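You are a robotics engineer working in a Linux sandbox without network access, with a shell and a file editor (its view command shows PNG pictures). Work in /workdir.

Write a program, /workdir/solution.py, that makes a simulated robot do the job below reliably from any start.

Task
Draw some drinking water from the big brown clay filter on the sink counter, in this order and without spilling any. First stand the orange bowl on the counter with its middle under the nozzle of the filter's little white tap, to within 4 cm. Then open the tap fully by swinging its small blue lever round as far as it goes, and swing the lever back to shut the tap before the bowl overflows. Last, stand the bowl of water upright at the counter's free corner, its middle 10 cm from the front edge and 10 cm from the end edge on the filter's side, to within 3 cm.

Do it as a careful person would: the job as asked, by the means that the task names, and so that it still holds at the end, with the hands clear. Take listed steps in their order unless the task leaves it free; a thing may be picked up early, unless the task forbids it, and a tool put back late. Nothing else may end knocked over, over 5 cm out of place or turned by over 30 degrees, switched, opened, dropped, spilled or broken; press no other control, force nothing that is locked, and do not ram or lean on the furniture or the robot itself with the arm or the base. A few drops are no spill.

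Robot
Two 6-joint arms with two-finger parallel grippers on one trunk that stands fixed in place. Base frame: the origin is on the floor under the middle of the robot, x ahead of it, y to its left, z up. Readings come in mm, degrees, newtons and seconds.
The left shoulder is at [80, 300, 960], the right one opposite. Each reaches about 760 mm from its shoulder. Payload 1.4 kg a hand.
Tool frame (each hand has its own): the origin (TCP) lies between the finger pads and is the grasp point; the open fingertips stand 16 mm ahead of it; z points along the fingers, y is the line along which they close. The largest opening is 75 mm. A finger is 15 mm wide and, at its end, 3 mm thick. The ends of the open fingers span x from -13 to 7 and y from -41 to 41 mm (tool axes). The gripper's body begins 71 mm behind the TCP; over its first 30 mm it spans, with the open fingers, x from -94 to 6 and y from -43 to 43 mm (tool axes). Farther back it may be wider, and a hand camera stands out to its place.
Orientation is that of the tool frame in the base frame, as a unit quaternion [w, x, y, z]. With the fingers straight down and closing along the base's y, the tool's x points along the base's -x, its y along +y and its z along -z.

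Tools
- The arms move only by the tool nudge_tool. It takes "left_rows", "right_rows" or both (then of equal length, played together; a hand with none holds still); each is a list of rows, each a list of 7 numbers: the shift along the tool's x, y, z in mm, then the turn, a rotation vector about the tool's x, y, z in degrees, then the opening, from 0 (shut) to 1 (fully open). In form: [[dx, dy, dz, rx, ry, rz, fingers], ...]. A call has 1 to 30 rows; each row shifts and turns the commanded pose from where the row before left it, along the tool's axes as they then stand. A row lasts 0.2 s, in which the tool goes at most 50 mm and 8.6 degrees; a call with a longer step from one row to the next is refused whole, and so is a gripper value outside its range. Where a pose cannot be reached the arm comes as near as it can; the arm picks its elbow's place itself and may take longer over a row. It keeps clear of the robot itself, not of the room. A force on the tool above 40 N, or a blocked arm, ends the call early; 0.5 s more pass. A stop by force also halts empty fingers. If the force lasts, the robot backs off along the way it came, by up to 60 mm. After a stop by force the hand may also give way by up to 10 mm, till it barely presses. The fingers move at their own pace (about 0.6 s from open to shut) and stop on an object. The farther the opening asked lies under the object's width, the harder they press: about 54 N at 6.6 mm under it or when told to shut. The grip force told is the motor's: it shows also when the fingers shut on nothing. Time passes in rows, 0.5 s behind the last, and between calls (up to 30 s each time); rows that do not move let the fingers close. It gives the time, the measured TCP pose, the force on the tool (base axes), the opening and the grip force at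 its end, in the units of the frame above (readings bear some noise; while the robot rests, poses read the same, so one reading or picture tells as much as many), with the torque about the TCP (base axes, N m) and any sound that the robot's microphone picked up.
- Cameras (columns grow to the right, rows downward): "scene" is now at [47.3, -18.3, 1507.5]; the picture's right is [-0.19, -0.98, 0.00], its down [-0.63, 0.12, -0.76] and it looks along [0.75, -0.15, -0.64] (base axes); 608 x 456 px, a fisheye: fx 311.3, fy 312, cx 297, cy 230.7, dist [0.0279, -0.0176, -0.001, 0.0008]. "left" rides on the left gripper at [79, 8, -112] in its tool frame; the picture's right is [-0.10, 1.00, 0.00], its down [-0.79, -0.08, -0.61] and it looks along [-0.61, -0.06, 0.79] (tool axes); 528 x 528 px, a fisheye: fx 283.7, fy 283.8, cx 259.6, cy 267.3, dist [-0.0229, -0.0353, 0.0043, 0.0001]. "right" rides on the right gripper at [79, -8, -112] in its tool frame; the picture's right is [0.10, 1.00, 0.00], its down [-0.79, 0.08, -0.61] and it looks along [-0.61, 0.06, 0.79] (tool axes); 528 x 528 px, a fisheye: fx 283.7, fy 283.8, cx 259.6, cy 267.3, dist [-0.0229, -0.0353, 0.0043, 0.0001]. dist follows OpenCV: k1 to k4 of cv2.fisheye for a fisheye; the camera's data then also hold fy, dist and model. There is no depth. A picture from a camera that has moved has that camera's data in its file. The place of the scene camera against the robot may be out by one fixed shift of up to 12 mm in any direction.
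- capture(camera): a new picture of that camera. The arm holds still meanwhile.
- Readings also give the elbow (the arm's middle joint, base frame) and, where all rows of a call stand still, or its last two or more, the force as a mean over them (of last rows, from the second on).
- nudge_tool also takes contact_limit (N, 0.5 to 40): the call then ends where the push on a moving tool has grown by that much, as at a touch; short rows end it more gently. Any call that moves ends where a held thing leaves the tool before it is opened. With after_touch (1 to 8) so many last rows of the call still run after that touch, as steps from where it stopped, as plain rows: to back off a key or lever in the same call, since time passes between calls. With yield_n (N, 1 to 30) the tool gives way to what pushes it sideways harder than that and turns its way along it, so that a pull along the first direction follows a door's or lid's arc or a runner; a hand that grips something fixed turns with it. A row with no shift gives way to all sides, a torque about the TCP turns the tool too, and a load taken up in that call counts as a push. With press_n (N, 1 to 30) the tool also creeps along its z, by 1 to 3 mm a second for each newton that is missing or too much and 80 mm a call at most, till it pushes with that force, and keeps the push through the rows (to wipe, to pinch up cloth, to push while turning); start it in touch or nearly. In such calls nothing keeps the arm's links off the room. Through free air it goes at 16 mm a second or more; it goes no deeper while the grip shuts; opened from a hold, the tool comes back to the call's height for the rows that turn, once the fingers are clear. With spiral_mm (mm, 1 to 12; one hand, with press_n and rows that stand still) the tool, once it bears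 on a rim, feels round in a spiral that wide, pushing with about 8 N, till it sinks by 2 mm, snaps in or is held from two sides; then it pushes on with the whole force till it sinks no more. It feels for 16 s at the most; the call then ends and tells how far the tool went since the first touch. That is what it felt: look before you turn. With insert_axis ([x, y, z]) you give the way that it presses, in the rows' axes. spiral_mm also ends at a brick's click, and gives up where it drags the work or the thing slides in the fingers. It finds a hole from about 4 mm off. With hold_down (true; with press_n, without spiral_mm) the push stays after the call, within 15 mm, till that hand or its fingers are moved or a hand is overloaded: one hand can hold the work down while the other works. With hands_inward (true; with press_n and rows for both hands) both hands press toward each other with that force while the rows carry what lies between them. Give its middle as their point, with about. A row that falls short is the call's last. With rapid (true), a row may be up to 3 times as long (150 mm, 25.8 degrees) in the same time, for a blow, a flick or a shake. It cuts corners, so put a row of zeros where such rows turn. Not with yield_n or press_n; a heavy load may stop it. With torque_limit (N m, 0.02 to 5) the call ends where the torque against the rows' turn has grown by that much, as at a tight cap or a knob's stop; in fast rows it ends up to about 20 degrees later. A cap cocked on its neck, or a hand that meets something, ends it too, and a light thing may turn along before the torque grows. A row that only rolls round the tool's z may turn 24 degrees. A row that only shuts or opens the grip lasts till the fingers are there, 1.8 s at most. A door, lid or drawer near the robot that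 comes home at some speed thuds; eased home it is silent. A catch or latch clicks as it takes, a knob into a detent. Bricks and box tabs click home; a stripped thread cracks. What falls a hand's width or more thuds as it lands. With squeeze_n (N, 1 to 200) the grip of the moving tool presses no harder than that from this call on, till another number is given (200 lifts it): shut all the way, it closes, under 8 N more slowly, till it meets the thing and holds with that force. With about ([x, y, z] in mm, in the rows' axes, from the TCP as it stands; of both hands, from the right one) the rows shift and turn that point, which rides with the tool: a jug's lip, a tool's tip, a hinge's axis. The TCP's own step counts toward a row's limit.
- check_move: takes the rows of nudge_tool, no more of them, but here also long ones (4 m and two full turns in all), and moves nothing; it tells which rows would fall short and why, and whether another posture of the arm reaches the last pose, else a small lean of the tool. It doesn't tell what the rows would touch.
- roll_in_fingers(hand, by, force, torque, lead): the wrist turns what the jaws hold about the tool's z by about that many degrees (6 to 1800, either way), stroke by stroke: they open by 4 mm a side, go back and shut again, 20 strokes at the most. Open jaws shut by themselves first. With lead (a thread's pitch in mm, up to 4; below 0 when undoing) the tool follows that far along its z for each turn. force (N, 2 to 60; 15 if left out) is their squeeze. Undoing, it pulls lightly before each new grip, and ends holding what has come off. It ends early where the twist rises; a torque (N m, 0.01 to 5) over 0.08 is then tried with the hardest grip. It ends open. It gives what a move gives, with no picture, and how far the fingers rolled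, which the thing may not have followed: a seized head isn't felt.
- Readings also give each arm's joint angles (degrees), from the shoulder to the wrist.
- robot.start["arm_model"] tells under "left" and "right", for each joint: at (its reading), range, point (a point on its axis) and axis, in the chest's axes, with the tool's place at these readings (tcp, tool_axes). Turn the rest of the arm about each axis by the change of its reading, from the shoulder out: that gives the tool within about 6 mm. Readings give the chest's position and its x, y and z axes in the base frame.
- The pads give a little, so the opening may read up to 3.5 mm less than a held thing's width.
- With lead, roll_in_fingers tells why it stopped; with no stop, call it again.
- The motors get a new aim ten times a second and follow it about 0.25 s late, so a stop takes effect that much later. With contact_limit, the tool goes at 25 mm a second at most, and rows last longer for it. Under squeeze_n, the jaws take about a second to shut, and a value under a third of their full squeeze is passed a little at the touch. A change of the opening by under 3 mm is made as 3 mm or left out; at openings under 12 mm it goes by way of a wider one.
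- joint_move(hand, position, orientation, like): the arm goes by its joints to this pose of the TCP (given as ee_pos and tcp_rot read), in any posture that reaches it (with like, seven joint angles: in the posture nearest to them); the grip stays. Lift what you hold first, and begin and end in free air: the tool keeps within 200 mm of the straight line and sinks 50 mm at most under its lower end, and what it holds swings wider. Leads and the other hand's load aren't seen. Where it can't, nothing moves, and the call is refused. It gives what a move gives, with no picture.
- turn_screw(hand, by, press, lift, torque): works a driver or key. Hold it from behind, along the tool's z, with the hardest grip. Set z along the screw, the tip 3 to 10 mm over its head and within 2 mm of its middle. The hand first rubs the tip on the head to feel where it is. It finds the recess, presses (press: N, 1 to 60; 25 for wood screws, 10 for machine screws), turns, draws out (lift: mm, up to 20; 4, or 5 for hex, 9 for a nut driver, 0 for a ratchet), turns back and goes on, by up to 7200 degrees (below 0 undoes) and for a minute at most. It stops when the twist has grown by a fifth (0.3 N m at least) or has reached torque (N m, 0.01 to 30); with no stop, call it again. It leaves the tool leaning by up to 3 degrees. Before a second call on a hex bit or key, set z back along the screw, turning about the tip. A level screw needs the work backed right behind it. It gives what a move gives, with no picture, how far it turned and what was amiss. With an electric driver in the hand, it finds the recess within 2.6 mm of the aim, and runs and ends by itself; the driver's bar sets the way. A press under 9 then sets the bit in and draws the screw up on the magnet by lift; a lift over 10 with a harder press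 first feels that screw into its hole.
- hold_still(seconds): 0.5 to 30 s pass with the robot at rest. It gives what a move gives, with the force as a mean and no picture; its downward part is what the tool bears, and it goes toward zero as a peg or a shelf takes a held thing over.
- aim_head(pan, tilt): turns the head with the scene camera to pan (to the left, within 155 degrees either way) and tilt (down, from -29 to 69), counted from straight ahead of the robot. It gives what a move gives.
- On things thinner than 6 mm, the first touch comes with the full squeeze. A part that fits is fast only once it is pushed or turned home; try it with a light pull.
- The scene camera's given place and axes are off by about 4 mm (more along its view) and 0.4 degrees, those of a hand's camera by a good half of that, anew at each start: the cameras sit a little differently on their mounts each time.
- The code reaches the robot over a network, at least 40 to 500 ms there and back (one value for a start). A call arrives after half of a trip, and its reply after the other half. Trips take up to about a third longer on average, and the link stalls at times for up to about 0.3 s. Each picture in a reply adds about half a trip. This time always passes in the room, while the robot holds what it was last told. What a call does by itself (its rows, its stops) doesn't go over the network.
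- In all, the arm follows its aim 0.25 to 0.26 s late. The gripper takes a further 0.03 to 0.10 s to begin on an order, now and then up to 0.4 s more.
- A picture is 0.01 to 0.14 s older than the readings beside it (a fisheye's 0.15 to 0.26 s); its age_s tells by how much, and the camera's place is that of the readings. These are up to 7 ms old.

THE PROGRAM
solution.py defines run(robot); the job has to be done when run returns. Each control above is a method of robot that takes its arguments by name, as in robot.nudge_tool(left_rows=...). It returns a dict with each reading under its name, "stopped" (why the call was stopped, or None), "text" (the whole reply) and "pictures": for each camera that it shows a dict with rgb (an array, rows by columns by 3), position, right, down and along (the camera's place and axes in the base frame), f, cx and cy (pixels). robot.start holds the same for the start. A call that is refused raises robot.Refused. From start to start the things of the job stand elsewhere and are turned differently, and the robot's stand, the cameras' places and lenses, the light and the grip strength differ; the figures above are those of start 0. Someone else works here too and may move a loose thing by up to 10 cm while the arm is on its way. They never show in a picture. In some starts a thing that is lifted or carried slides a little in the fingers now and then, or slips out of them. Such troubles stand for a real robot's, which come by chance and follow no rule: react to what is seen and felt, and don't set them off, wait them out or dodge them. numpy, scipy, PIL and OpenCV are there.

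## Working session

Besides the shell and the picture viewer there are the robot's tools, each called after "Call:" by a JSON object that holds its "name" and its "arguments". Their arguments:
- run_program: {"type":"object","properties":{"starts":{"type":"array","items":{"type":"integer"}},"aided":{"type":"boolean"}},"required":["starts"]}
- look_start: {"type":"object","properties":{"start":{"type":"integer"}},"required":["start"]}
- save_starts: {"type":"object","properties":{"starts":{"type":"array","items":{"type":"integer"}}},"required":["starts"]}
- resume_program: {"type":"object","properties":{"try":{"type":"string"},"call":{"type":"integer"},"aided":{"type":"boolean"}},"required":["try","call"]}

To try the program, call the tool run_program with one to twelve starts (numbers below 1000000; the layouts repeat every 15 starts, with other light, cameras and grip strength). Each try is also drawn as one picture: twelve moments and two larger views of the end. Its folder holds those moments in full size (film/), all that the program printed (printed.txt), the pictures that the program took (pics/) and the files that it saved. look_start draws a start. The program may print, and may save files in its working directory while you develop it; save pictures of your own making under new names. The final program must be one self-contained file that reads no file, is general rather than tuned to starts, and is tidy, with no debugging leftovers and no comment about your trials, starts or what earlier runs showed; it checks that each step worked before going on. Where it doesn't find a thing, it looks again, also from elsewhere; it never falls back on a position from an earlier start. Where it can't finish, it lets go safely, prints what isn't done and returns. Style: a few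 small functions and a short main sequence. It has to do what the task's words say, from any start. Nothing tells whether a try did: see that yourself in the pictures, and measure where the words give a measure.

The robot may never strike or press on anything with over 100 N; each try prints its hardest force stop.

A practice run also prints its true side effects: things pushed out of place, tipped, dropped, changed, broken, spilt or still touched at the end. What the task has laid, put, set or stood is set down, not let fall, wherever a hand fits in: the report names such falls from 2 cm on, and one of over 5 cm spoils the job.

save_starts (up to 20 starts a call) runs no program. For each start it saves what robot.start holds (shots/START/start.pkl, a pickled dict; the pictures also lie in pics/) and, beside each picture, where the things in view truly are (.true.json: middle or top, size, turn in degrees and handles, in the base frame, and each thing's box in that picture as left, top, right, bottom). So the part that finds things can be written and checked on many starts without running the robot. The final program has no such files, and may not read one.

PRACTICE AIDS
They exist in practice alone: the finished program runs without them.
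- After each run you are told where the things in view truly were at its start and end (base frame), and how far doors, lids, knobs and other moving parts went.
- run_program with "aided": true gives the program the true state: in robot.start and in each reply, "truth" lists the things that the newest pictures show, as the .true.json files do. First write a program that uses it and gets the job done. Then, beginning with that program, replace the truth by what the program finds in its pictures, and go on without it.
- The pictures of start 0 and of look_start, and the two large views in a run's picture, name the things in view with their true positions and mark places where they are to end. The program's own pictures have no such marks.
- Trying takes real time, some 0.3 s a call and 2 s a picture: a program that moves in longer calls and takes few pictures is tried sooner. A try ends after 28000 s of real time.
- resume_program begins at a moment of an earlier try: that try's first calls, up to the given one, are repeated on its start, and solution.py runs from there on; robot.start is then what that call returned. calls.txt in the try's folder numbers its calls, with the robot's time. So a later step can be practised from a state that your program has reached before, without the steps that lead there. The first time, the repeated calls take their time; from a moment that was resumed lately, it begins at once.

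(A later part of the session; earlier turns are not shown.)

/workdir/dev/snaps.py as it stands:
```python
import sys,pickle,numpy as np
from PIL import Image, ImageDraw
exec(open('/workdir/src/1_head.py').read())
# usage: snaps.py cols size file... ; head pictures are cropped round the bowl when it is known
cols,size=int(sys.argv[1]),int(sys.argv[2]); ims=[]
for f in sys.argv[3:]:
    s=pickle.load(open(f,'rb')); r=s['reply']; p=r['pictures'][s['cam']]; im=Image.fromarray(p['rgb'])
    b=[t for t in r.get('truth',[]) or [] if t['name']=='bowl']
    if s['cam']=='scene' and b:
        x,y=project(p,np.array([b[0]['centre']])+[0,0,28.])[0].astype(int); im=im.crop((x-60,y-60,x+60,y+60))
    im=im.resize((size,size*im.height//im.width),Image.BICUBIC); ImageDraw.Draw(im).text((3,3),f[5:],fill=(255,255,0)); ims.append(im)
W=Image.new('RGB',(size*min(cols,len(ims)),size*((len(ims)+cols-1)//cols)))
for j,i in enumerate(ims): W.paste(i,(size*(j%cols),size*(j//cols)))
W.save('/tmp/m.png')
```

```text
  87.8  stroke [654.8 104.9 914.5] err [-0.5 -0.1 -3.8] rot 0.5 F [6.5, -2.1, -0.1] open 40.9 elbow 76  
  88.7  stroke [654.8 104.9 914.5] err [-0.2  0.4 -2.4] rot 0.4 F [1.6, -1.8, -1.9] open 40.9 elbow 76  
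  88.7 grip 0 2.9 59.2
  88.7 == take_bowl True
  88.7 RIM head [([649.3, 41.4, 926.0, -0.0, -0.0], 0.52)]  true ([642.0, 46.0, 901.0], 5) snap 22
  91.1  stroke [654.9 104.4 930.1] err [ -6.9   2.3 -16.6] rot 2.8 F [-0.4, -1.4, -2.2] open 2.7 elbow 75  
  92.4  stroke [654.9 104.4 930.1] err [-2.6  2.6 -7.1] rot 1.5 F [-0.6, -0.1, -3.8] open 2.7 elbow 75  
  93.3  stroke [654.9 104.4 930.1] err [ 0.4  0.6 -0.3] rot 0.5 F [-4.6, 0.4, -4.7] open 2.7 elbow 74  
  95.3  stroke [610.2 111.8 930.1] err [0.6 0.7 0.6] rot 0.4 F [10.2, -2.1, -2.5] open 2.7 elbow 92  
  97.2  stroke [565.5 119.2 930.1] err [ 1.1 -0.5 -0.4] rot 0.5 F [6.6, -1.3, -2.3] open 2.7 elbow 105  
  99.1  stroke [520.8 126.5 930.1] err [ 0.9  0.8 -1.9] rot 0.4 F [5.4, -0.3, -3.7] open 2.7 elbow 118  
 100.3  stroke [520.8 126.5 917.1] err [ 0.6 -1.1  1.4] rot 0.3 F [2.8, -1.1, 0.6] open 2.7 elbow 119  
 101.5  stroke [520.8 126.5 909.5] err [ 1.2 -0.2  2.7] rot 0.7 F [-4.3, 1.9, 0.2] open 2.7 elbow 120  
 102.6  stroke [520.8 126.5 903.2] err [ 3.7 -3.1  8.9] rot 1.6 F [-0.6, 1.1, 3.4] open 2.7 elbow 120  
 102.6 == carry_bowl None
 102.6 grip 0.55 41.7 0.1
 105.7  stroke [524.8 124.3 954.6] err [ 3.2 -2.2  4.6] rot 1.4 F [-1.2, 0.0, -3.6] open 41.7 elbow 115  
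 106.6  stroke [524.8 124.3 954.6] err [ 0.3 -0.7  1.3] rot 0.4 F [1.7, -0.2, -2.2] open 41.7 elbow 115  
 108.1  stroke [ 455.8  136.3 1002.6] err [-0.   0.2  2.2] rot 0.6 F [6.0, 0.0, 1.7] open 41.7 elbow 124  
 108.1 == leave_bowl None
 108.1 RIM head [([512.8, 62.6, 926.0, 0.0, -0.0], 0.73)]  true ([514.0, 67.0, 898.0], 0) snap 23
 108.1 == place_bowl None
 111.1  stroke [ 330.  320. 1060.] err [-3.8  2.8 -2.5] rot 1.1 F [-1.3, -2.2, -5.2] open 41.7 elbow 122  
 111.1 END ([514.0, 67.0, 898.0], 0)

start 6: the program ran to its end; ended at 160 s after 109 calls; force stops 0; side effects: none; picture: runs/010_start6/film.png
truly, at the start (base frame, mm): bowl middle [624.0, 204.0, 898.0], turned 165.0 degrees; sink counter near end top [643.0, 148.0, 870.0], turned -45.0 degrees; clay filter tap middle [686.0, 71.0, 1026.0], turned to 0.0 degrees (shut 0.0, open 80.0)
truly, at the end (base frame, mm): bowl middle [558.0, 104.0, 898.0], turned 164.0 degrees; sink counter near end top [643.0, 148.0, 870.0], turned -45.0 degrees; clay filter tap middle [686.0, 71.0, 1026.0], turned to -0.0 degrees (shut 0.0, open 80.0)
truly, parts that move: clay filter tap turns from 0 (shut) to 80 (open) degrees: 0 at the start, 0 to 80 on the way, -0 at the end
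80.0, 898.0], 0) snap 25
 124.7  stroke [674.  140.  958.9] err [ 0.5 -2.8 -4.1] rot 0.7 F [-11.3, 1.3, -1.6] open 40.8 elbow 64  
 125.8  stroke [674.  140.  958.9] err [-0.2 -0.6 -4.8] rot 0.3 F [13.5, -2.9, 0.7] open 40.8 elbow 66  
 125.8 RIM hand [([684.3, 77.3, 917.3, 0.8, 0.8], 0.75)]  true ([676.0, 80.0, 898.0], 0) snap 26
 128.1  stroke [694.6 136.4 935.3] err [-0.3  0.8  3.7] rot 0.3 F [-10.2, 1.0, -1.4] open 40.8 elbow 58  
 129.2  stroke [694.6 136.4 935.3] err [0.5 1.  2.2] rot 0.6 F [-8.2, 1.3, -1.5] open 40.8 elbow 58  
 130.9  stroke [694.6 136.4 907.3] err [ 0.1  0.3 -0.7] rot 0.3 F [0.3, -0.8, 0.7] open 40.8 elbow 62  
 130.9 grip 0 4.0 53.9
 130.9 == take_bowl True
 130.9 RIM head [([666.1, 75.4, 926.0, 0.0, -0.0], 0.7)]  true ([675.0, 81.0, 899.0], 2) snap 27
 134.3  stroke [694.8 136.4 923.4] err [ -4.7   1.1 -15.2] rot 2.3 F [3.9, -0.5, -2.8] open 4.0 elbow 60  
 135.6  stroke [694.8 136.4 923.4] err [ -3.9   2.3 -14.4] rot 2.1 F [3.8, -0.8, -3.6] open 4.0 elbow 60  
 137.0  stroke [694.8 136.4 923.4] err [-2.1 -0.6 -6.6] rot 1.0 F [-2.6, -0.2, -5.6] open 4.0 elbow 60  
 138.1  stroke [694.8 136.4 923.4] err [-0.2  1.2 -1.3] rot 0.3 F [-1.1, -0.1, -5.7] open 4.0 elbow 60  
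 140.0  stroke [654.3 143.7 923.4] err [ 0.1 -0.5  1.5] rot 0.7 F [8.4, -1.2, -2.1] open 4.0 elbow 79  
 142.0  stroke [613.9 151.1 923.4] err [ 0.   0.8 -1.9] rot 0.4 F [7.3, -1.1, -3.2] open 4.0 elbow 94  
 143.9  stroke [573.4 158.4 923.4] err [ 1.  -0.2  1.1] rot 0.2 F [7.4, -0.8, -2.4] open 4.0 elbow 106  
 145.5  stroke [573.4 158.4 910.4] err [ 0.2 -0.1  3. ] rot 0.5 F [0.6, 0.3, -1.1] open 4.0 elbow 108  
 146.8  stroke [573.4 158.4 904.4] err [ 1.1 -0.3  1.5] rot 0.4 F [0.5, -0.2, 1.7] open 4.0 elbow 108  
 148.2  stroke [573.4 158.4 896.9] err [ 4.9 -1.8  9.2] rot 1.4 F [0.1, 0.8, 2.4] open 4.0 elbow 108  
 148.2 == carry_bowl None
 148.2 grip 0.55 41.0 0.0
 152.4  stroke [578.2 158.  947.9] err [ 5.3 -2.9  7.5] rot 2.5 F [-1.0, 0.5, -3.6] open 41.0 elbow 104  
 153.6  stroke [578.2 158.  947.9] err [0.6 0.7 2.7] rot 0.2 F [5.4, -0.9, -1.0] open 41.0 elbow 103  
 155.4  stroke [509.2 170.  995.9] err [ 1.1 -0.9  2.7] rot 0.4 F [6.1, 1.0, -0.6] open 41.0 elbow 114  
 155.4 == leave_bowl None
 155.4 RIM head [([548.2, 98.5, 926.0, 0.0, -0.0], 0.75)]  true ([558.0, 104.0, 898.0], 0) snap 28
 155.4 == place_bowl None
 159.2  stroke [ 330.  320. 1060.] err [-3.8 -0.4 -2.4] rot 0.8 F [-1.0, -2.1, -5.3] open 41.0 elbow 122  
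 159.2 END ([558.0, 104.0, 898.0], 0)

start 7: the program ran to its end; ended at 131 s after 132 calls; force stops 0; side effects: none; picture: runs/010_start7/film.png
truly, at the start (base frame, mm): bowl middle [567.0, 273.0, 898.0], turned -162.0 degrees; sink counter near end top [573.0, 219.0, 870.0], turned -45.0 degrees; clay filter tap middle [615.0, 141.0, 1026.0], turned to 0.0 degrees (shut 0.0, open 80.0)
truly, at the end (base frame, mm): bowl middle [476.0, 170.0, 898.0], turned -165.0 degrees; sink counter near end top [573.0, 219.0, 870.0], turned -45.0 degrees; clay filter tap middle [615.0, 141.0, 1026.0], turned to -0.0 degrees (shut 0.0, open 80.0)
truly, parts that move: clay filter tap turns from 0 (shut) to 80 (open) degrees: 0 at the start, 0 to 80 on the way, -0 at the end
88  
 107.7  stroke [ 537.3  219.  1045. ] err [ 1.  -2.   4.7] rot 0.6 F [5.5, -0.6, 0.6] open 41.0 elbow 98  
 107.7 == leave_bowl None
 107.7 RIM head [([629.4, 154.3, 926.0, 0.0, -0.0], 0.63)]  true ([611.0, 145.0, 898.0], 0) snap 34
 108.9  stroke [ 570.3  225.1 1006. ] err [-4.1  1.8 -3.4] rot 0.4 F [-5.3, -2.4, 0.0] open 41.0 elbow 98  
 108.9 RIM hand [([608.6, 146.0, 912.8, 1.0, 1.3], 0.92)]  true ([611.0, 145.0, 898.0], 0) snap 35
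 110.2  stroke [603.8 207.6 957.8] err [0.6 1.6 0.7] rot 0.4 F [-6.0, 0.7, 0.7] open 41.0 elbow 94  
 110.2 RIM hand [([614.0, 140.4, 913.4, 1.2, 0.8], 0.8)]  true ([611.0, 145.0, 898.0], 0) snap 36
 111.4  stroke [624.  199.6 931.4] err [ 2.  -0.1  0.7] rot 0.2 F [-9.9, 1.4, 0.3] open 41.0 elbow 91  
 112.8  stroke [624.  199.6 903.4] err [ 0.3 -1.7  1. ] rot 0.4 F [-0.9, 0.6, 4.0] open 41.0 elbow 94  
 112.8 grip 0 8.0 52.8
 112.8 == take_bowl True
 112.8 RIM head [([629.7, 152.7, 926.0, -0.0, -0.0], 0.52)]  true ([608.0, 143.0, 900.0], 4) snap 37
 115.0  stroke [622.7 198.7 918.5] err [ -5.1   1.1 -15.4] rot 2.7 F [2.7, -0.1, -4.7] open 8.0 elbow 93  
 115.9  stroke [622.7 198.7 918.5] err [-2.8  1.8 -5. ] rot 1.2 F [4.0, -0.2, -3.7] open 8.0 elbow 93  
 116.7  stroke [622.7 198.7 918.5] err [-1.3  0.3 -2.2] rot 0.4 F [6.6, -0.2, -3.1] open 8.0 elbow 93  
 118.4  stroke [576.3 208.  918.5] err [ 0.4 -0.6  1.3] rot 0.6 F [6.2, -1.0, -2.2] open 8.0 elbow 108  
 120.2  stroke [529.9 217.3 918.5] err [ 1.3  1.  -2.5] rot 0.2 F [1.3, -0.5, -2.4] open 8.0 elbow 120  
 121.9  stroke [483.5 226.6 918.5] err [ 0.5  0.5 -1. ] rot 0.4 F [6.4, -0.2, -2.9] open 8.0 elbow 132  
 123.0  stroke [483.5 226.6 905.5] err [ 0.2 -1.4  1.8] rot 0.6 F [-0.3, 0.3, 0.1] open 8.0 elbow 133  
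 124.0  stroke [483.5 226.6 898.3] err [ 2.7 -0.6  3.6] rot 0.7 F [0.0, 1.0, 1.8] open 8.0 elbow 134  
 124.9  stroke [483.5 226.6 892.9] err [ 5.7 -0.4  9.3] rot 2.0 F [-0.1, 0.8, 4.2] open 8.0 elbow 134  
 124.9 == carry_bowl None
 124.9 grip 0.55 41.0 0.1
 127.4  stroke [489.3 226.2 944.3] err [2.  0.6 1.6] rot 0.4 F [-0.3, -0.8, -2.2] open 41.0 elbow 129  
 128.8  stroke [420.3 237.8 992.3] err [ 2.2 -0.   3. ] rot 0.6 F [3.9, -2.0, -0.5] open 41.0 elbow 135  
 128.8 == leave_bowl None
 128.8 RIM head [([486.2, 178.5, 926.0, 0.0, -0.0], 0.73)]  true ([476.0, 170.0, 898.0], 0) snap 38
 128.8 == place_bowl None
 130.6  stroke [ 330.  320. 1060.] err [-3.  -1.   0.9] rot 0.4 F [1.6, -1.7, -2.9] open 41.0 elbow 122  
 130.6 END ([476.0, 170.0, 898.0], 0)

start 8: the program ran to its end; ended at 48 s after 45 calls; force stops 0; side effects: none; picture: runs/010_start8/film.png
truly, at the start (base frame, mm): bowl middle [459.0, 192.0, 898.0], turned 3.0 degrees; sink counter near end top [502.0, 148.0, 870.0], turned -45.0 degrees; clay filter tap middle [544.0, 71.0, 1026.0], turned to 0.0 degrees (shut 0.0, open 80.0); clay water filter middle [661.0, -46.0, 995.0], turned -135.0 degrees
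truly, at the end (base frame, mm): bowl middle [542.0, 82.0, 898.0], turned 3.0 degrees; sink counter near end top [502.0, 148.0, 870.0], turned -45.0 degrees; clay filter tap middle [544.0, 71.0, 1026.0], turned to -0.0 degrees (shut 0.0, open 80.0); clay water filter middle [661.0, -46.0, 995.0], turned -135.0 degrees; clay filter top chamber middle [679.0, -64.0, 1220.0], turned -135.0 degrees; clay filter lid middle [679.0, -64.0, 1344.0], turned -45.0 degrees
truly, parts that move: clay filter tap turns from 0 (shut) to 80 (open) degrees: 0 at the start, 0 to 80 on the way, -0 at the end
.6] open 41.5 elbow 108  
  24.3  stroke [ 487.5  148.4 1000.9] err [ 0.8 -0.1  3.9] rot 0.7 F [5.8, -2.2, 0.4] open 41.5 elbow 118  
  24.3 == leave_bowl None
  24.3 RIM head [([561.6, 87.8, 926.0, 0.0, -0.0], 0.98)]  true ([542.0, 82.0, 898.0], 0) snap 6
  24.3 == place_bowl None
  26.5  stroke [ 463.7  111.6 1056. ] err [-0.4 -0.  -1.1] rot 0.5 F [3.4, -0.9, 0.2] open 74.5 elbow 140  
  26.5 TAP [([560.8, 56.0, 1006.2, -3.1, 2.2, -0.6, -0.0], 0.76)]  true 0.0 snap 7
  28.0  stroke [ 488.5   80.7 1005.2] err [-1.4  1.7 -9.2] rot 1.0 F [-4.5, 4.3, 1.2] open 74.5 elbow 140  
  28.8  stroke [ 488.5   80.7 1005.2] err [ 2.9 -1.5  6.3] rot 0.9 F [0.2, 1.1, -4.6] open 74.5 elbow 138  
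  29.5  stroke [ 488.5   80.7 1005.2] err [ 0.6 -0.9  2.5] rot 0.4 F [4.1, -2.1, 0.1] open 74.5 elbow 138  
  29.5 TAP [([567.3, 59.2, 1006.7, -3.5, 2.7, -0.7, -0.0], 0.8)]  true 0.0 snap 8
  30.8  stroke [ 527.8   69.  1005.7] err [-1.3 -1.8 -0.3] rot 0.4 F [-5.6, 1.1, 0.7] open 74.5 elbow 129  
  30.8 TAP [([569.4, 62.3, 1008.9, -2.8, 4.4, -0.7, 0.0], 0.71)]  true 0.0 snap 9
  31.8  stroke [ 529.9   72.1 1007.9] err [ 0.7 -0.5 -2.8] rot 0.4 F [-1.0, -0.5, -4.5] open 74.5 elbow 129  
  34.1  stroke [ 512.4    9.7 1007.9] err [ 4.2 12.3  0.9] rot 2.3 F [-6.2, 6.0, 0.6] open 74.8 elbow 125  
  35.5  stroke [ 529.9   72.1 1007.9] err [ -2.  -11.9   1.3] rot 2.2 F [0.5, -2.4, 0.4] open 74.5 elbow 128  
  35.5 TAP [([568.8, 62.4, 1008.4, -2.8, 4.4, -0.7, 75.0], 0.67)]  true 80.0 snap 10
  36.6  stroke [ 529.3   72.2 1007.4] err [ 0.7 -0.5  1.4] rot 0.1 F [3.1, -1.9, -0.2] open 74.5 elbow 129  
  39.0  stroke [ 511.9    9.8 1007.4] err [ 1.8 10.6 -2.1] rot 1.9 F [-3.5, 5.3, 0.1] open 74.5 elbow 126  
  40.3  stroke [ 529.3   72.2 1007.4] err [  0.7 -10.6   2.7] rot 2.2 F [2.9, -3.0, -1.4] open 74.5 elbow 128  
  40.3 TAP [([570.0, 62.4, 1009.4, -2.9, 4.4, -0.7, 73.5], 0.66)]  true 80.0 snap 11
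  41.2  stroke [ 530.5   72.2 1008.4] err [-0.8  0.3 -1.4] rot 0.3 F [0.5, 0.4, 0.9] open 74.5 elbow 129  
  44.8  stroke [ 560.9  138.6 1008.4] err [ -9.5 -23.2  -1.4] rot 5.2 F [2.7, -6.0, -0.8] open 75.0 elbow 127  
  46.6  stroke [ 530.5   72.2 1008.4] err [11.5 24.2  2.2] rot 5.3 F [-3.1, 1.4, -0.7] open 74.5 elbow 128  
  46.6 TAP [([567.6, 60.3, 1011.7, -2.9, 4.4, -0.7, -0.5], 0.72)]  true -0.0 snap 12
  48.4  stroke [ 449.9  105.8 1040.7] err [ 3.3 -2.1 -0.7] rot 0.3 F [2.2, -1.7, 0.2] open 74.5 elbow 144  
Not done: the lever is not seen at its stop
  48.4 END ([542.0, 82.0, 898.0], 0)

start 9: the program ran to its end; ended at 78 s after 62 calls; force stops 0; side effects: none; picture: runs/010_start9/film.png
truly, at the start (base frame, mm): bowl middle [607.0, 52.0, 898.0], turned -162.0 degrees; sink counter near end top [573.0, -64.0, 870.0], turned -45.0 degrees; clay filter tap middle [615.0, -141.0, 1026.0], turned to 0.0 degrees (shut 0.0, open 80.0); clay water filter middle [732.0, -258.0, 995.0], turned -135.0 degrees
truly, at the end (base frame, mm): bowl middle [615.0, -129.0, 898.0], turned -156.0 degrees; sink counter near end top [573.0, -64.0, 870.0], turned -45.0 degrees; clay filter tap middle [625.0, -130.0, 1026.0], turned to -0.0 degrees (shut 0.0, open 80.0); clay water filter middle [735.0, -252.0, 995.0], turned -138.0 degrees; clay filter top chamber middle [751.0, -272.0, 1220.0], turned -138.0 degrees; clay filter lid middle [751.0, -272.0, 1344.0], turned -48.0 degrees
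truly, parts that move: clay filter tap turns from 0 (shut) to 80 (open) degrees: 0 at the start, 0 to 0.4 on the way, -0 at the end; sink window lever turns from 0 (shut) to 60 (open) degrees: -0 at the start, -0 to -0 on the way, -0 at the end
-5.8] rot 1.9 F [-6.4, 10.2, -2.2] open 75.0 elbow 50  
  50.0  stroke [ 581.7 -146.7 1055.7] err [-14.7 -22.  -10.1] rot 3.9 F [6.3, -12.1, 0.1] open 74.8 elbow 69  
  50.0 TAP [([621.1, -138.4, 1056.5, -1.7, -3.1, -1.1, 96.6], 0.23), ([619.4, -117.9, 1058.4, -1.7, -3.1, -1.1, 83.7], 0.17)] NONE true -0.0 snap 11
  51.3  stroke [ 581.7 -146.7 1055.7] err [-13.8 -19.  -10.1] rot 4.2 F [1.5, -11.1, -1.7] open 74.5 elbow 69  
  52.5  stroke [ 581.7 -146.7 1055.7] err [-13.6 -15.9  -8.6] rot 4.0 F [4.0, -16.4, -2.8] open 74.2 elbow 70  
  53.9  stroke [ 581.7 -146.7 1055.7] err [-16.9 -21.9 -13.4] rot 6.2 F [1.2, -2.0, -0.9] open 75.0 elbow 70 STOPPED stopped in row 2 (left hand): the arm was blocked (hand on something outside); the commanded pose is now the measured one 
  53.9  GO FAILED
  57.7  stroke [ 611.9  -80.2 1055.7] err [-52.  -71.4 -11.1] rot 14.4 F [2.4, -17.6, -1.3] open 73.9 elbow 79  
  60.0  stroke [ 581.7 -146.7 1055.7] err [-12.7 -11.2 -12.9] rot 4.6 F [-24.2, 5.3, -2.3] open 73.9 elbow 68  
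  60.0 TAP [([640.7, -165.2, 1064.4, -1.7, -3.1, -1.1, -24.4], 0.24)] NONE true -0.0 snap 12
  61.7  stroke [ 581.7 -146.7 1055.7] err [-17.2 -19.5 -19. ] rot 5.8 F [-1.2, 1.3, 0.5] open 75.0 elbow 70 STOPPED stopped in row 2 (left hand): the arm was blocked (hand on something outside); the commanded pose is now the measured one 
  61.7  GO FAILED
  65.6  stroke [ 611.9  -80.2 1055.7] err [-51.2 -71.3  -9.2] rot 13.8 F [2.9, -17.3, -2.5] open 73.9 elbow 79  
  68.0  stroke [ 581.7 -146.7 1055.7] err [-14.   -8.7 -10.1] rot 4.4 F [-20.5, 3.0, -2.2] open 73.9 elbow 70  
  68.0 TAP [([622.7, -143.3, 1052.5, -1.7, -3.1, -1.1, 5.5], 0.62), ([630.4, -130.2, 1058.0, -1.7, -3.1, -1.1, 1.7], 0.29)]  true -0.0 snap 13
  69.9  stroke [ 583.1 -133.7 1051.5] err [-21.3 -29.7 -13.3] rot 5.7 F [-3.1, 2.4, -0.9] open 74.8 elbow 74 STOPPED stopped in row 3 (left hand): the arm was blocked (hand on something outside); the commanded pose is now the measured one 
  69.9  GO FAILED
  73.9  stroke [ 613.3  -67.2 1051.5] err [-56.2 -78.1  -5. ] rot 15.6 F [-0.6, -17.3, -2.6] open 73.9 elbow 82  
  76.2  stroke [ 583.1 -133.7 1051.5] err [54.8 96.6 11.5] rot 18.4 F [-7.4, 6.4, -0.6] open 75.0 elbow 72  
  76.2 TAP [([623.7, -144.5, 1052.2, -1.7, -3.1, -1.1, -3.4], 0.7)]  true -0.0 snap 14
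  78.4  stroke [ 505.8  -99.3 1081.2] err [ 1.6 -0.6 -5.5] rot 0.8 F [3.5, -1.2, -0.7] open 75.0 elbow 97  
Not done: the lever is not seen at its stop
  78.4 END ([615.0, -129.0, 898.0], 0)

start 11: the program ran to its end; ended at 87 s after 81 calls; force stops 0; side effects: none; picture: runs/010_start11/film.png
truly, at the start (base frame, mm): bowl middle [564.0, 171.0, 898.0], turned 14.0 degrees; sink counter near end top [600.0, 110.0, 870.0], turned 0.0 degrees; clay filter tap middle [685.0, 85.0, 1026.0], turned to 0.0 degrees (shut 0.0, open 80.0); used coffee cup middle [752.0, 388.0, 760.0], turned 70.0 degrees
truly, at the end (base frame, mm): bowl middle [677.0, 86.0, 898.0], turned 21.0 degrees; sink counter near end top [600.0, 110.0, 870.0], turned 0.0 degrees; clay filter tap middle [685.0, 85.0, 1026.0], turned to 0.0 degrees (shut 0.0, open 80.0); clay water filter middle [849.0, 85.0, 995.0], turned -90.0 degrees; clay filter top chamber middle [875.0, 85.0, 1220.0], turned -90.0 degrees; clay filter lid middle [875.0, 85.0, 1344.0], turned 0.0 degrees
truly, parts that move: clay filter tap turns from 0 (shut) to 80 (open) degrees: 0 at the start, 0 to 0 on the way, 0 at the end
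.1 == take_bowl False
  57.1 grip 0.55 41.1 0.2
  60.3  stroke [539.1 223.5 995.1] err [ 0.5 -0.5 -0.6] rot 0.4 F [3.5, -1.2, -1.8] open 41.1 elbow 104  
  61.9  stroke [ 482.2  182.8 1043.1] err [-2.7 -0.6 -5.1] rot 0.7 F [1.3, 0.7, -2.3] open 41.1 elbow 104  
  61.9 == leave_bowl None
  61.9 RIM head [([566.4, 172.8, 926.0, -0.0, -0.0], 0.55)]  true ([564.0, 171.0, 898.0], 0) snap 23
  63.4  stroke [ 474.6  180.9 1006. ] err [ 2.9 -0.7  7.5] rot 0.8 F [2.9, 0.2, 2.6] open 41.1 elbow 110  
  63.4 RIM hand [([574.8, 179.8, 908.3, -1.4, 3.5], 0.62)]  true ([564.0, 171.0, 898.0], 0) snap 24
  65.3  stroke [527.7 219.9 953.3] err [ 0.2  0.6 -0.6] rot 0.5 F [0.8, -0.6, 2.9] open 41.1 elbow 114  
  65.3 RIM hand [([576.6, 176.9, 904.2, 3.4, -4.1], 0.3), ([580.4, 180.0, 911.7, 0.3, 3.0], 0.68)]  true ([564.0, 171.0, 898.0], 0) snap 25
  67.1  stroke [545.5 228.8 929.7] err [-0.9 -0.4 -0.8] rot 0.3 F [-3.4, 0.9, 0.5] open 41.1 elbow 114  
  68.6  stroke [545.5 228.8 901.7] err [ 1.1 -0.4  0. ] rot 0.3 F [1.1, -2.2, 2.5] open 41.1 elbow 116  
  68.6 grip 0 7.5 50.8
  68.6 == take_bowl True
  68.6 RIM head [([573.8, 176.7, 926.0, -0.0, -0.0], 0.55)]  true ([568.0, 173.0, 901.0], 3) snap 26
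  71.3  stroke [546.6 227.9 918.5] err [-2.1  0.6 -6.8] rot 1.5 F [1.5, -0.8, -4.0] open 7.5 elbow 114  
  72.3  stroke [546.6 227.9 918.5] err [0.7 0.  2.2] rot 0.8 F [5.7, -2.9, -1.1] open 7.5 elbow 115  
  74.1  stroke [580.5 198.9 918.5] err [-0.5  0.7  2. ] rot 0.2 F [-5.5, 2.6, 0.4] open 7.1 elbow 102  
  76.1  stroke [614.5 170.  918.5] err [0.5 0.9 0.9] rot 0.2 F [-5.8, 3.0, -1.3] open 7.1 elbow 88  
  77.8  stroke [648.4 141.  918.5] err [1.4 0.4 1. ] rot 0.3 F [-8.2, 4.6, -1.4] open 7.1 elbow 71  
  79.2  stroke [648.4 141.  905.5] err [ 1.3 -0.3  2.4] rot 0.5 F [0.2, 0.0, 1.3] open 7.1 elbow 74  
  80.3  stroke [648.4 141.  898.9] err [ 1.6 -0.9  2.3] rot 0.7 F [-1.7, 1.4, 3.0] open 7.1 elbow 74  
  81.6  stroke [648.4 141.  892.2] err [3.5 0.2 8.5] rot 1.5 F [2.0, -0.4, 3.2] open 7.1 elbow 75  
  81.6 == carry_bowl None
  81.6 grip 0.55 41.1 0.0
  84.4  stroke [650.8 140.5 935.9] err [-0.1  0.9 -7.9] rot 1.1 F [-0.2, 0.1, -3.0] open 41.1 elbow 69  
  85.4  stroke [650.8 140.5 935.9] err [ 0.6 -1.1  3.2] rot 0.3 F [5.7, -1.5, 0.8] open 41.1 elbow 69  
  86.9  stroke [593.9  99.8 983.9] err [-2.3 -0.5 -5.8] rot 1.0 F [5.7, -4.0, -1.1] open 41.1 elbow 74  
  86.9 == leave_bowl None
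Not done: the bowl could not be brought to its place
  86.9 END ([677.0, 86.0, 898.0], 0)

start 12: the program ran to its end; ended at 131 s after 81 calls; force stops 0; side effects: none; picture: runs/010_start12/film.png
truly, at the start (base frame, mm): bowl middle [614.0, -2.0, 898.0], turned 125.0 degrees; sink counter near end top [573.0, -64.0, 870.0], turned -45.0 degrees; clay filter tap middle [615.0, -141.0, 1026.0], turned to 0.0 degrees (shut 0.0, open 80.0); clay water filter middle [732.0, -258.0, 995.0], turned -135.0 degrees
truly, at the end (base frame, mm): bowl middle [482.0, -109.0, 898.0], turned 129.0 degrees; sink counter near end top [573.0, -64.0, 870.0], turned -45.0 degrees; clay filter tap middle [615.0, -141.0, 1026.0], turned to -0.0 degrees (shut 0.0, open 80.0); clay water filter middle [732.0, -258.0, 995.0], turned -135.0 degrees
truly, parts that move: clay filter tap turns from 0 (shut) to 80 (open) degrees: 0 at the start, 0 to 80 on the way, -0 at the end; sink window lever turns from 0 (shut) to 60 (open) degrees: -0 at the start, -0 to -0 on the way, -0 at the end
 snap 15
  95.3  stroke [628.7 -69.3 959.9] err [-0.6 -0.1 -2.5] rot 0.2 F [-5.3, 2.9, -0.9] open 41.0 elbow 42  
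  96.5  stroke [628.7 -69.3 959.9] err [-0.1 -0.8  0.1] rot 0.3 F [-9.6, 5.2, -2.5] open 41.0 elbow 41  
  98.2  stroke [628.7 -69.3 931.9] err [ 0.6  0.2 -4.2] rot 0.4 F [6.9, -5.7, 0.6] open 41.0 elbow 48  
  99.4  stroke [628.7 -69.3 931.9] err [ 0.1 -0.4 -3.7] rot 0.4 F [7.2, -4.4, -0.1] open 41.0 elbow 49  
 100.5  stroke [628.7 -69.3 931.9] err [-0.7  0.4 -1.9] rot 0.3 F [2.3, -2.7, -0.2] open 41.0 elbow 50  
 100.5 grip 0 3.0 59.1
 100.5 == take_bowl True
 100.5 RIM head [([635.2, -138.1, 926.0, -0.0, -0.0], 0.62)]  true ([616.0, -126.0, 899.0], 1) snap 16
 103.8  stroke [628.3 -70.5 949.2] err [ -6.9   4.6 -12.5] rot 2.9 F [-13.5, 7.5, -5.2] open 3.0 elbow 47  
 105.3  stroke [628.3 -70.5 949.2] err [ 3.1  0.4 10.1] rot 1.4 F [9.7, -7.3, 0.4] open 3.0 elbow 45  
 106.6  stroke [628.3 -70.5 949.2] err [-0.6 -0.4 -2. ] rot 0.5 F [2.6, -1.3, 0.3] open 3.0 elbow 46  
 108.8  stroke [581.4 -64.3 949.2] err [  2.    3.3 -14.2] rot 1.1 F [9.2, -5.5, -1.8] open 3.0 elbow 70  
 110.1  stroke [581.4 -64.3 949.2] err [-2.1  1.1 -2.7] rot 0.8 F [3.3, -0.5, -3.3] open 3.0 elbow 70  
 112.3  stroke [534.6 -58.1 949.2] err [-1.8  0.  -3.1] rot 0.6 F [9.2, -6.5, -2.7] open 3.0 elbow 86  
 114.5  stroke [487.7 -51.9 949.2] err [ 0.4 -0.6 -1. ] rot 0.3 F [5.6, -4.8, -2.4] open 3.0 elbow 99  
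 116.0  stroke [487.7 -51.9 936.2] err [ 1.4 -0.9  6.4] rot 1.1 F [0.8, 0.3, 0.7] open 3.0 elbow 100  
 117.3  stroke [487.7 -51.9 936.2] err [-0.8  0.7 -2.9] rot 0.4 F [-0.2, 1.5, -1.1] open 3.0 elbow 100  
 118.8  stroke [487.7 -51.9 924.3] err [ 2.9 -3.3  7.5] rot 1.2 F [1.7, -1.5, 2.1] open 3.0 elbow 101  
 118.8 == carry_bowl None
 118.8 grip 0.55 41.0 0.1
 122.0  stroke [494.5 -58.6 980. ] err [ 1.6 -0.6  4.7] rot 0.7 F [1.5, -1.3, -2.6] open 41.0 elbow 95  
 123.7  stroke [ 425.5  -47.  1028. ] err [-0.1 -1.8  2.8] rot 0.8 F [4.5, -3.4, 1.3] open 41.0 elbow 103  
 123.7 == leave_bowl None
 123.7 RIM head [([495.2, -117.4, 926.0, -0.0, -0.0], 0.4)] NONE true ([482.0, -109.0, 898.0], 0) snap 17
 128.6  stroke [ 330.  320. 1060.] err [0.3 1.9 0. ] rot 1.2 F [0.7, -3.0, -3.1] open 41.0 elbow 121  
 128.6 RIM head [([495.9, -116.7, 926.0, -0.0, -0.0], 0.67)]  true ([482.0, -109.0, 898.0], 0) snap 18
 128.6 == place_bowl None
 130.4  stroke [ 330.  320. 1060.] err [2.1 1.6 8. ] rot 1.6 F [-0.3, 1.6, -0.2] open 41.0 elbow 121  
 130.4 END ([482.0, -109.0, 898.0], 0)

start 13: the program ran to its end; ended at 99 s after 101 calls; force stops 0; side effects: none; picture: runs/010_start13/film.png
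truly, at the start (base frame, mm): bowl middle [475.0, 117.0, 898.0], turned 57.0 degrees; sink counter near end top [502.0, 78.0, 870.0], turned -45.0 degrees; clay filter tap middle [544.0, 0.0, 1026.0], turned to 0.0 degrees (shut 0.0, open 80.0); clay water filter middle [661.0, -116.0, 995.0], turned -135.0 degrees; used coffee cup middle [824.0, 236.0, 760.0], turned 25.0 degrees
truly, at the end (base frame, mm): bowl middle [545.0, 12.0, 898.0], turned 55.0 degrees; sink counter near end top [502.0, 78.0, 870.0], turned -45.0 degrees; clay filter tap middle [544.0, 0.0, 1026.0], turned to -0.0 degrees (shut 0.0, open 80.0); clay water filter middle [661.0, -116.0, 995.0], turned -135.0 degrees; clay filter top chamber middle [679.0, -134.0, 1220.0], turned -135.0 degrees; clay filter lid middle [679.0, -134.0, 1344.0], turned -45.0 degrees
truly, parts that move: clay filter tap turns from 0 (shut) to 80 (open) degrees: 0 at the start, 0 to 80 on the way, -0 at the end; sink window lever turns from 0 (shut) to 60 (open) degrees: -0 at the start, -0 to -0 on the way, -0 at the end
0.0 RIM head [([554.1, 4.6, 926.0, -0.0, -0.0], 0.72)]  true ([545.0, 12.0, 898.0], 0) snap 24
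  81.2  stroke [ 495.9   76.1 1006. ] err [-0.5 -1.8 -1.7] rot 0.2 F [-0.3, -0.5, 2.3] open 41.0 elbow 108  
  81.2 RIM hand [([546.4, 11.2, 927.6, -2.5, -0.5], 0.85)]  true ([545.0, 12.0, 898.0], 0) snap 25
  82.5  stroke [542.4  72.9 972.6] err [0.  0.  2.2] rot 0.2 F [-3.8, 1.8, 0.6] open 41.0 elbow 101  
  82.5 RIM hand [([544.3, 13.7, 927.3, -3.3, -1.4], 0.52)] NONE true ([545.0, 12.0, 898.0], 0) snap 26
  82.5 == take_bowl False
  82.5 grip 0.55 41.0 0.1
  84.9  stroke [ 542.5   72.9 1016.9] err [ 0.7 -0.3 -3.5] rot 0.5 F [-1.5, -0.8, -2.1] open 41.0 elbow 94  
  86.3  stroke [ 473.6   85.4 1064.9] err [0.9 0.6 3.9] rot 0.5 F [4.4, -1.4, 2.1] open 41.0 elbow 101  
  86.3 == leave_bowl None
  86.3 RIM head [([553.6, 4.7, 926.0, -0.0, -0.0], 0.75)]  true ([545.0, 12.0, 898.0], 0) snap 27
  87.5  stroke [ 495.5   76.3 1006. ] err [-0.3 -0.1 -1.3] rot 0.3 F [-0.8, 0.7, 1.6] open 41.0 elbow 108  
  87.5 RIM hand [([546.0, 8.8, 927.5, -2.4, -0.6], 0.88)]  true ([545.0, 12.0, 898.0], 0) snap 28
  88.8  stroke [542.   70.5 972.5] err [-1.5 -1.2  0.5] rot 0.3 F [-6.6, 2.9, -0.7] open 41.0 elbow 102  
  88.8 RIM hand [([545.0, 12.8, 926.9, -3.0, -1.3], 0.48)] NONE true ([545.0, 12.0, 898.0], 0) snap 29
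  88.8 == take_bowl False
  88.8 grip 0.55 41.0 0.0
  91.2  stroke [ 540.5   69.4 1015.1] err [ 1.  -0.6 -2.3] rot 0.4 F [3.2, -1.6, -1.5] open 41.0 elbow 94  
  92.6  stroke [ 471.6   81.9 1063.1] err [1.4 0.8 3.5] rot 0.5 F [3.8, -1.1, 1.6] open 41.0 elbow 101  
  92.6 == leave_bowl None
  92.6 RIM head [([553.7, 4.6, 926.0, -0.0, -0.0], 0.77)]  true ([545.0, 12.0, 898.0], 0) snap 30
  93.8  stroke [ 495.5   76.1 1006. ] err [-0.9 -1.7 -1.3] rot 0.3 F [2.8, -2.2, 2.7] open 41.0 elbow 108  
  93.8 RIM hand [([547.1, 11.7, 927.8, -2.7, -0.5], 0.95)]  true ([545.0, 12.0, 898.0], 0) snap 31
  95.1  stroke [543.   73.4 972.8] err [-0.9 -0.6  0.7] rot 0.3 F [-7.7, 3.7, -1.4] open 41.0 elbow 102  
  95.1 RIM hand [([545.4, 12.5, 927.2, -2.9, -1.0], 0.52)] NONE true ([545.0, 12.0, 898.0], 0) snap 32
  95.1 == take_bowl False
  95.1 grip 0.55 41.0 0.0
  97.5  stroke [ 542.1   72.9 1015.6] err [ 1.3 -0.4 -2.9] rot 0.6 F [-0.8, -1.3, -3.3] open 41.0 elbow 94  
  98.9  stroke [ 473.2   85.4 1063.6] err [1.6 0.6 2.5] rot 0.6 F [3.7, -1.9, 1.1] open 41.0 elbow 102  
  98.9 == leave_bowl None
Not done: the bowl could not be brought to its place
  98.9 END ([545.0, 12.0, 898.0], 0)

start 14: the program ran to its end; ended at 101 s after 71 calls; force stops 0; side effects: none; picture: runs/010_start14/film.png
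truly, at the start (base frame, mm): bowl middle [646.0, 267.0, 898.0], turned -78.0 degrees; sink counter near end top [608.0, 184.0, 870.0], turned -45.0 degrees; clay filter tap middle [651.0, 106.0, 1026.0], turned to 0.0 degrees (shut 0.0, open 80.0)
truly, at the end (base frame, mm): bowl middle [515.0, 137.0, 898.0], turned -67.0 degrees; sink counter near end top [608.0, 184.0, 870.0], turned -45.0 degrees; clay filter tap middle [651.0, 106.0, 1026.0], turned to -0.0 degrees (shut 0.0, open 80.0)
truly, parts that move: clay filter tap turns from 0 (shut) to 80 (open) degrees: 0 at the start, 0 to 80 on the way, -0 at the end
, 898.0], 0) snap 13
  71.2  stroke [ 592.   194.4 1006. ] err [ 4.7  4.5 12.8] rot 1.1 F [-8.8, 2.5, -3.0] open 40.9 elbow 88  
  71.2 RIM hand [([645.7, 114.1, 944.0, -1.9, -3.6], 0.92)]  true ([643.0, 122.0, 898.0], 0) snap 14
  73.0  stroke [640.7 175.7 989. ] err [ 0.6 -1.9  4.5] rot 1.1 F [-8.4, 1.7, -1.3] open 40.9 elbow 76  
  73.0 RIM hand [([644.4, 114.2, 941.3, -2.2, -3.4], 0.95)]  true ([643.0, 122.0, 898.0], 0) snap 15
  75.0  stroke [654.2 173.4 959.3] err [-3.  -0.2 -4.9] rot 1.4 F [0.5, 0.9, 0.5] open 40.9 elbow 76  
  75.9  stroke [654.2 173.4 959.3] err [-0.3  0.8 -1.8] rot 0.2 F [9.3, -1.3, 1.7] open 40.9 elbow 76  
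  77.5  stroke [654.2 173.4 931.3] err [ 1.4 -0.9  2.7] rot 0.4 F [1.4, 0.1, 2.5] open 40.9 elbow 79  
  78.4  stroke [654.2 173.4 931.3] err [ 0.3  0.4 -0.8] rot 0.1 F [4.4, 0.8, -0.4] open 40.9 elbow 80  
  78.4 grip 0 7.1 51.9
  78.4 == take_bowl True
  78.4 RIM head [([656.8, 119.5, 926.0, 0.0, -0.0], 0.6)]  true ([648.0, 120.0, 899.0], 1) snap 16
  81.1  stroke [655.1 173.3 948.7] err [ -4.3   3.1 -14.4] rot 2.4 F [5.2, -0.7, -3.2] open 7.1 elbow 78  
  82.3  stroke [655.1 173.3 948.7] err [-3.2  1.2 -9.8] rot 1.7 F [1.5, 0.5, -4.9] open 7.1 elbow 78  
  83.5  stroke [655.1 173.3 948.7] err [-0.4  0.7 -2.7] rot 0.4 F [-2.0, -0.1, -4.8] open 7.1 elbow 78  
  85.5  stroke [609.5 180.1 948.7] err [-0.4 -0.6  0.3] rot 0.3 F [10.7, -1.4, -1.2] open 7.1 elbow 94  
  87.4  stroke [563.9 186.9 948.7] err [-0.4  0.4 -2. ] rot 0.3 F [4.8, -0.5, -3.5] open 7.1 elbow 108  
  89.4  stroke [518.4 193.7 948.7] err [ 0.9  1.1 -1.2] rot 0.6 F [4.3, -0.8, -2.2] open 7.1 elbow 120  
  90.8  stroke [518.4 193.7 935.7] err [-0.6 -1.4  2.2] rot 0.3 F [0.2, 0.5, 0.2] open 7.1 elbow 121  
  92.0  stroke [518.4 193.7 928.9] err [ 2.  -0.1  2.3] rot 0.4 F [0.3, -1.6, 0.1] open 7.1 elbow 122  
  93.1  stroke [518.4 193.7 922.2] err [ 3.6 -2.2  7.5] rot 1.3 F [-0.2, 0.2, 2.5] open 7.1 elbow 122  
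  93.1 == carry_bowl None
  93.1 grip 0.55 41.2 0.1
  96.1  stroke [524.1 191.1 974.7] err [1.1 0.2 2.8] rot 0.6 F [-1.4, -0.1, -3.2] open 41.2 elbow 117  
  97.7  stroke [ 455.   202.5 1022.7] err [ 1.7 -1.5  3.5] rot 0.5 F [3.6, -1.2, -0.1] open 41.2 elbow 123  
  97.7 == leave_bowl None
  97.7 RIM head [([519.9, 138.0, 926.0, 0.0, -0.0], 0.72)]  true ([515.0, 137.0, 898.0], 0) snap 17
  97.7 == place_bowl None
 100.4  stroke [ 330.  320. 1060.] err [-2.1  0.1 -4.1] rot 1.0 F [-0.1, -2.0, -2.3] open 41.2 elbow 122  
 100.4 END ([515.0, 137.0, 898.0], 0)
```

```bash
cd /workdir; grep -n "" runs/010_start9/printed.txt | sed -n '28,60p' | cut -c1-200; D=runs/010_start9; python3 dev/snaps.py 3 500 $D/snap0[789].pkl $D/snap1[012].pkl
```

```text
28:  30.7  stroke [615.5 -80.9 970.2] err [ -0.6   0.1 -25.6] rot 2.1 F [6.2, -4.2, 1.4] open 40.9 elbow 45  
29:  31.8  stroke [615.5 -80.9 970.2] err [-0.3  0.7 -0.8] rot 0.5 F [5.3, -3.7, -0.9] open 40.9 elbow 43  
30:  33.2  stroke [ 546.4  -69.5 1018.2] err [-0.4 -0.7 -0.5] rot 0.3 F [9.8, -7.1, 2.2] open 40.9 elbow 67  
31:  33.2 == leave_bowl None
32:  33.2 RIM head [([617.9, -136.1, 926.0, -0.0, -0.0], 0.72)]  true ([615.0, -129.0, 898.0], 0) snap 6
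33:  33.2 == place_bowl None
34:  35.5  stroke [ 522.6 -112.5 1056. ] err [0.4 0.5 8.6] rot 1.4 F [2.0, -0.7, 0.6] open 75.0 elbow 94  
35:  35.5 TAP [([616.8, -161.4, 1060.5, -0.7, -2.2, -1.1, -0.0], 0.7)]  true 0.0 snap 7
36:  36.6  stroke [ 544.5 -136.8 1059.5] err [ 0.5 -0.3 -0. ] rot 0.2 F [-7.0, 7.1, -1.2] open 75.0 elbow 82  
37:  36.6 TAP [([619.4, -162.6, 1056.5, -1.4, -3.1, -1.2, -0.0], 0.8)]  true 0.0 snap 8
38:  37.7  stroke [ 579.8 -152.9 1055.5] err [-0.6 -1.6  1.3] rot 0.3 F [-9.2, 9.2, -0.5] open 75.0 elbow 67  
39:  37.7 TAP [([621.2, -156.4, 1056.7, -1.7, -3.1, -1.1, 0.0], 0.77)]  true 0.0 snap 9
40:  38.6  stroke [ 581.7 -146.7 1055.7] err [ 0.4 -1.7 -9.2] rot 0.9 F [4.0, -4.3, 1.4] open 75.0 elbow 69  
41:  39.4  stroke [ 581.7 -146.7 1055.7] err [-0.4 -0.3 -0.4] rot 0.0 F [4.3, -5.2, -1.2] open 75.0 elbow 69  
42:  41.8  stroke [ 564.4 -209.1 1055.7] err [ 0.1  3.  10.6] rot 1.1 F [-6.1, 9.7, -1.7] open 75.0 elbow 51  
43:  43.3  stroke [ 581.7 -146.7 1055.7] err [-13.4 -22.7 -12.8] rot 4.1 F [5.7, -10.5, 0.1] open 74.8 elbow 68  
44:  43.3 TAP [([658.6, -148.0, 1067.8, -1.7, -3.1, -1.1, 63.8], 0.31)] NONE true -0.0 snap 10
45:  44.7  stroke [ 581.7 -146.7 1055.7] err [-14.2 -18.  -12.7] rot 4.2 F [1.4, -9.5, -1.7] open 74.5 elbow 70  
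46:  46.3  stroke [ 581.7 -146.7 1055.7] err [-16.7 -22.3 -16.2] rot 6.1 F [1.0, -1.4, 0.3] open 75.0 elbow 70 STOPPED stopped in row 3 (left hand): the arm was blocked (hand on something outside); th
47:  46.3  GO FAILED
48:  48.3  stroke [ 564.4 -209.1 1055.7] err [ 4.   4.7 -5.8] rot 1.9 F [-6.4, 10.2, -2.2] open 75.0 elbow 50  
49:  50.0  stroke [ 581.7 -146.7 1055.7] err [-14.7 -22.  -10.1] rot 3.9 F [6.3, -12.1, 0.1] open 74.8 elbow 69  
50:  50.0 TAP [([621.1, -138.4, 1056.5, -1.7, -3.1, -1.1, 96.6], 0.23), ([619.4, -117.9, 1058.4, -1.7, -3.1, -1.1, 83.7], 0.17)] NONE true -0.0 snap 11
51:  51.3  stroke [ 581.7 -146.7 1055.7] err [-13.8 -19.  -10.1] rot 4.2 F [1.5, -11.1, -1.7] open 74.5 elbow 69  
52:  52.5  stroke [ 581.7 -146.7 1055.7] err [-13.6 -15.9  -8.6] rot 4.0 F [4.0, -16.4, -2.8] open 74.2 elbow 70  
53:  53.9  stroke [ 581.7 -146.7 1055.7] err [-16.9 -21.9 -13.4] rot 6.2 F [1.2, -2.0, -0.9] open 75.0 elbow 70 STOPPED stopped in row 2 (left hand): the arm was blocked (hand on something outside); t
54:  53.9  GO FAILED
55:  57.7  stroke [ 611.9  -80.2 1055.7] err [-52.  -71.4 -11.1] rot 14.4 F [2.4, -17.6, -1.3] open 73.9 elbow 79  
56:  60.0  stroke [ 581.7 -146.7 1055.7] err [-12.7 -11.2 -12.9] rot 4.6 F [-24.2, 5.3, -2.3] open 73.9 elbow 68  
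57:  60.0 TAP [([640.7, -165.2, 1064.4, -1.7, -3.1, -1.1, -24.4], 0.24)] NONE true -0.0 snap 12
58:  61.7  stroke [ 581.7 -146.7 1055.7] err [-17.2 -19.5 -19. ] rot 5.8 F [-1.2, 1.3, 0.5] open 75.0 elbow 70 STOPPED stopped in row 2 (left hand): the arm was blocked (hand on something outside); th
59:  61.7  GO FAILED
60:  65.6  stroke [ 611.9  -80.2 1055.7] err [-51.2 -71.3  -9.2] rot 13.8 F [2.9, -17.3, -2.5] open 73.9 elbow 79  
```

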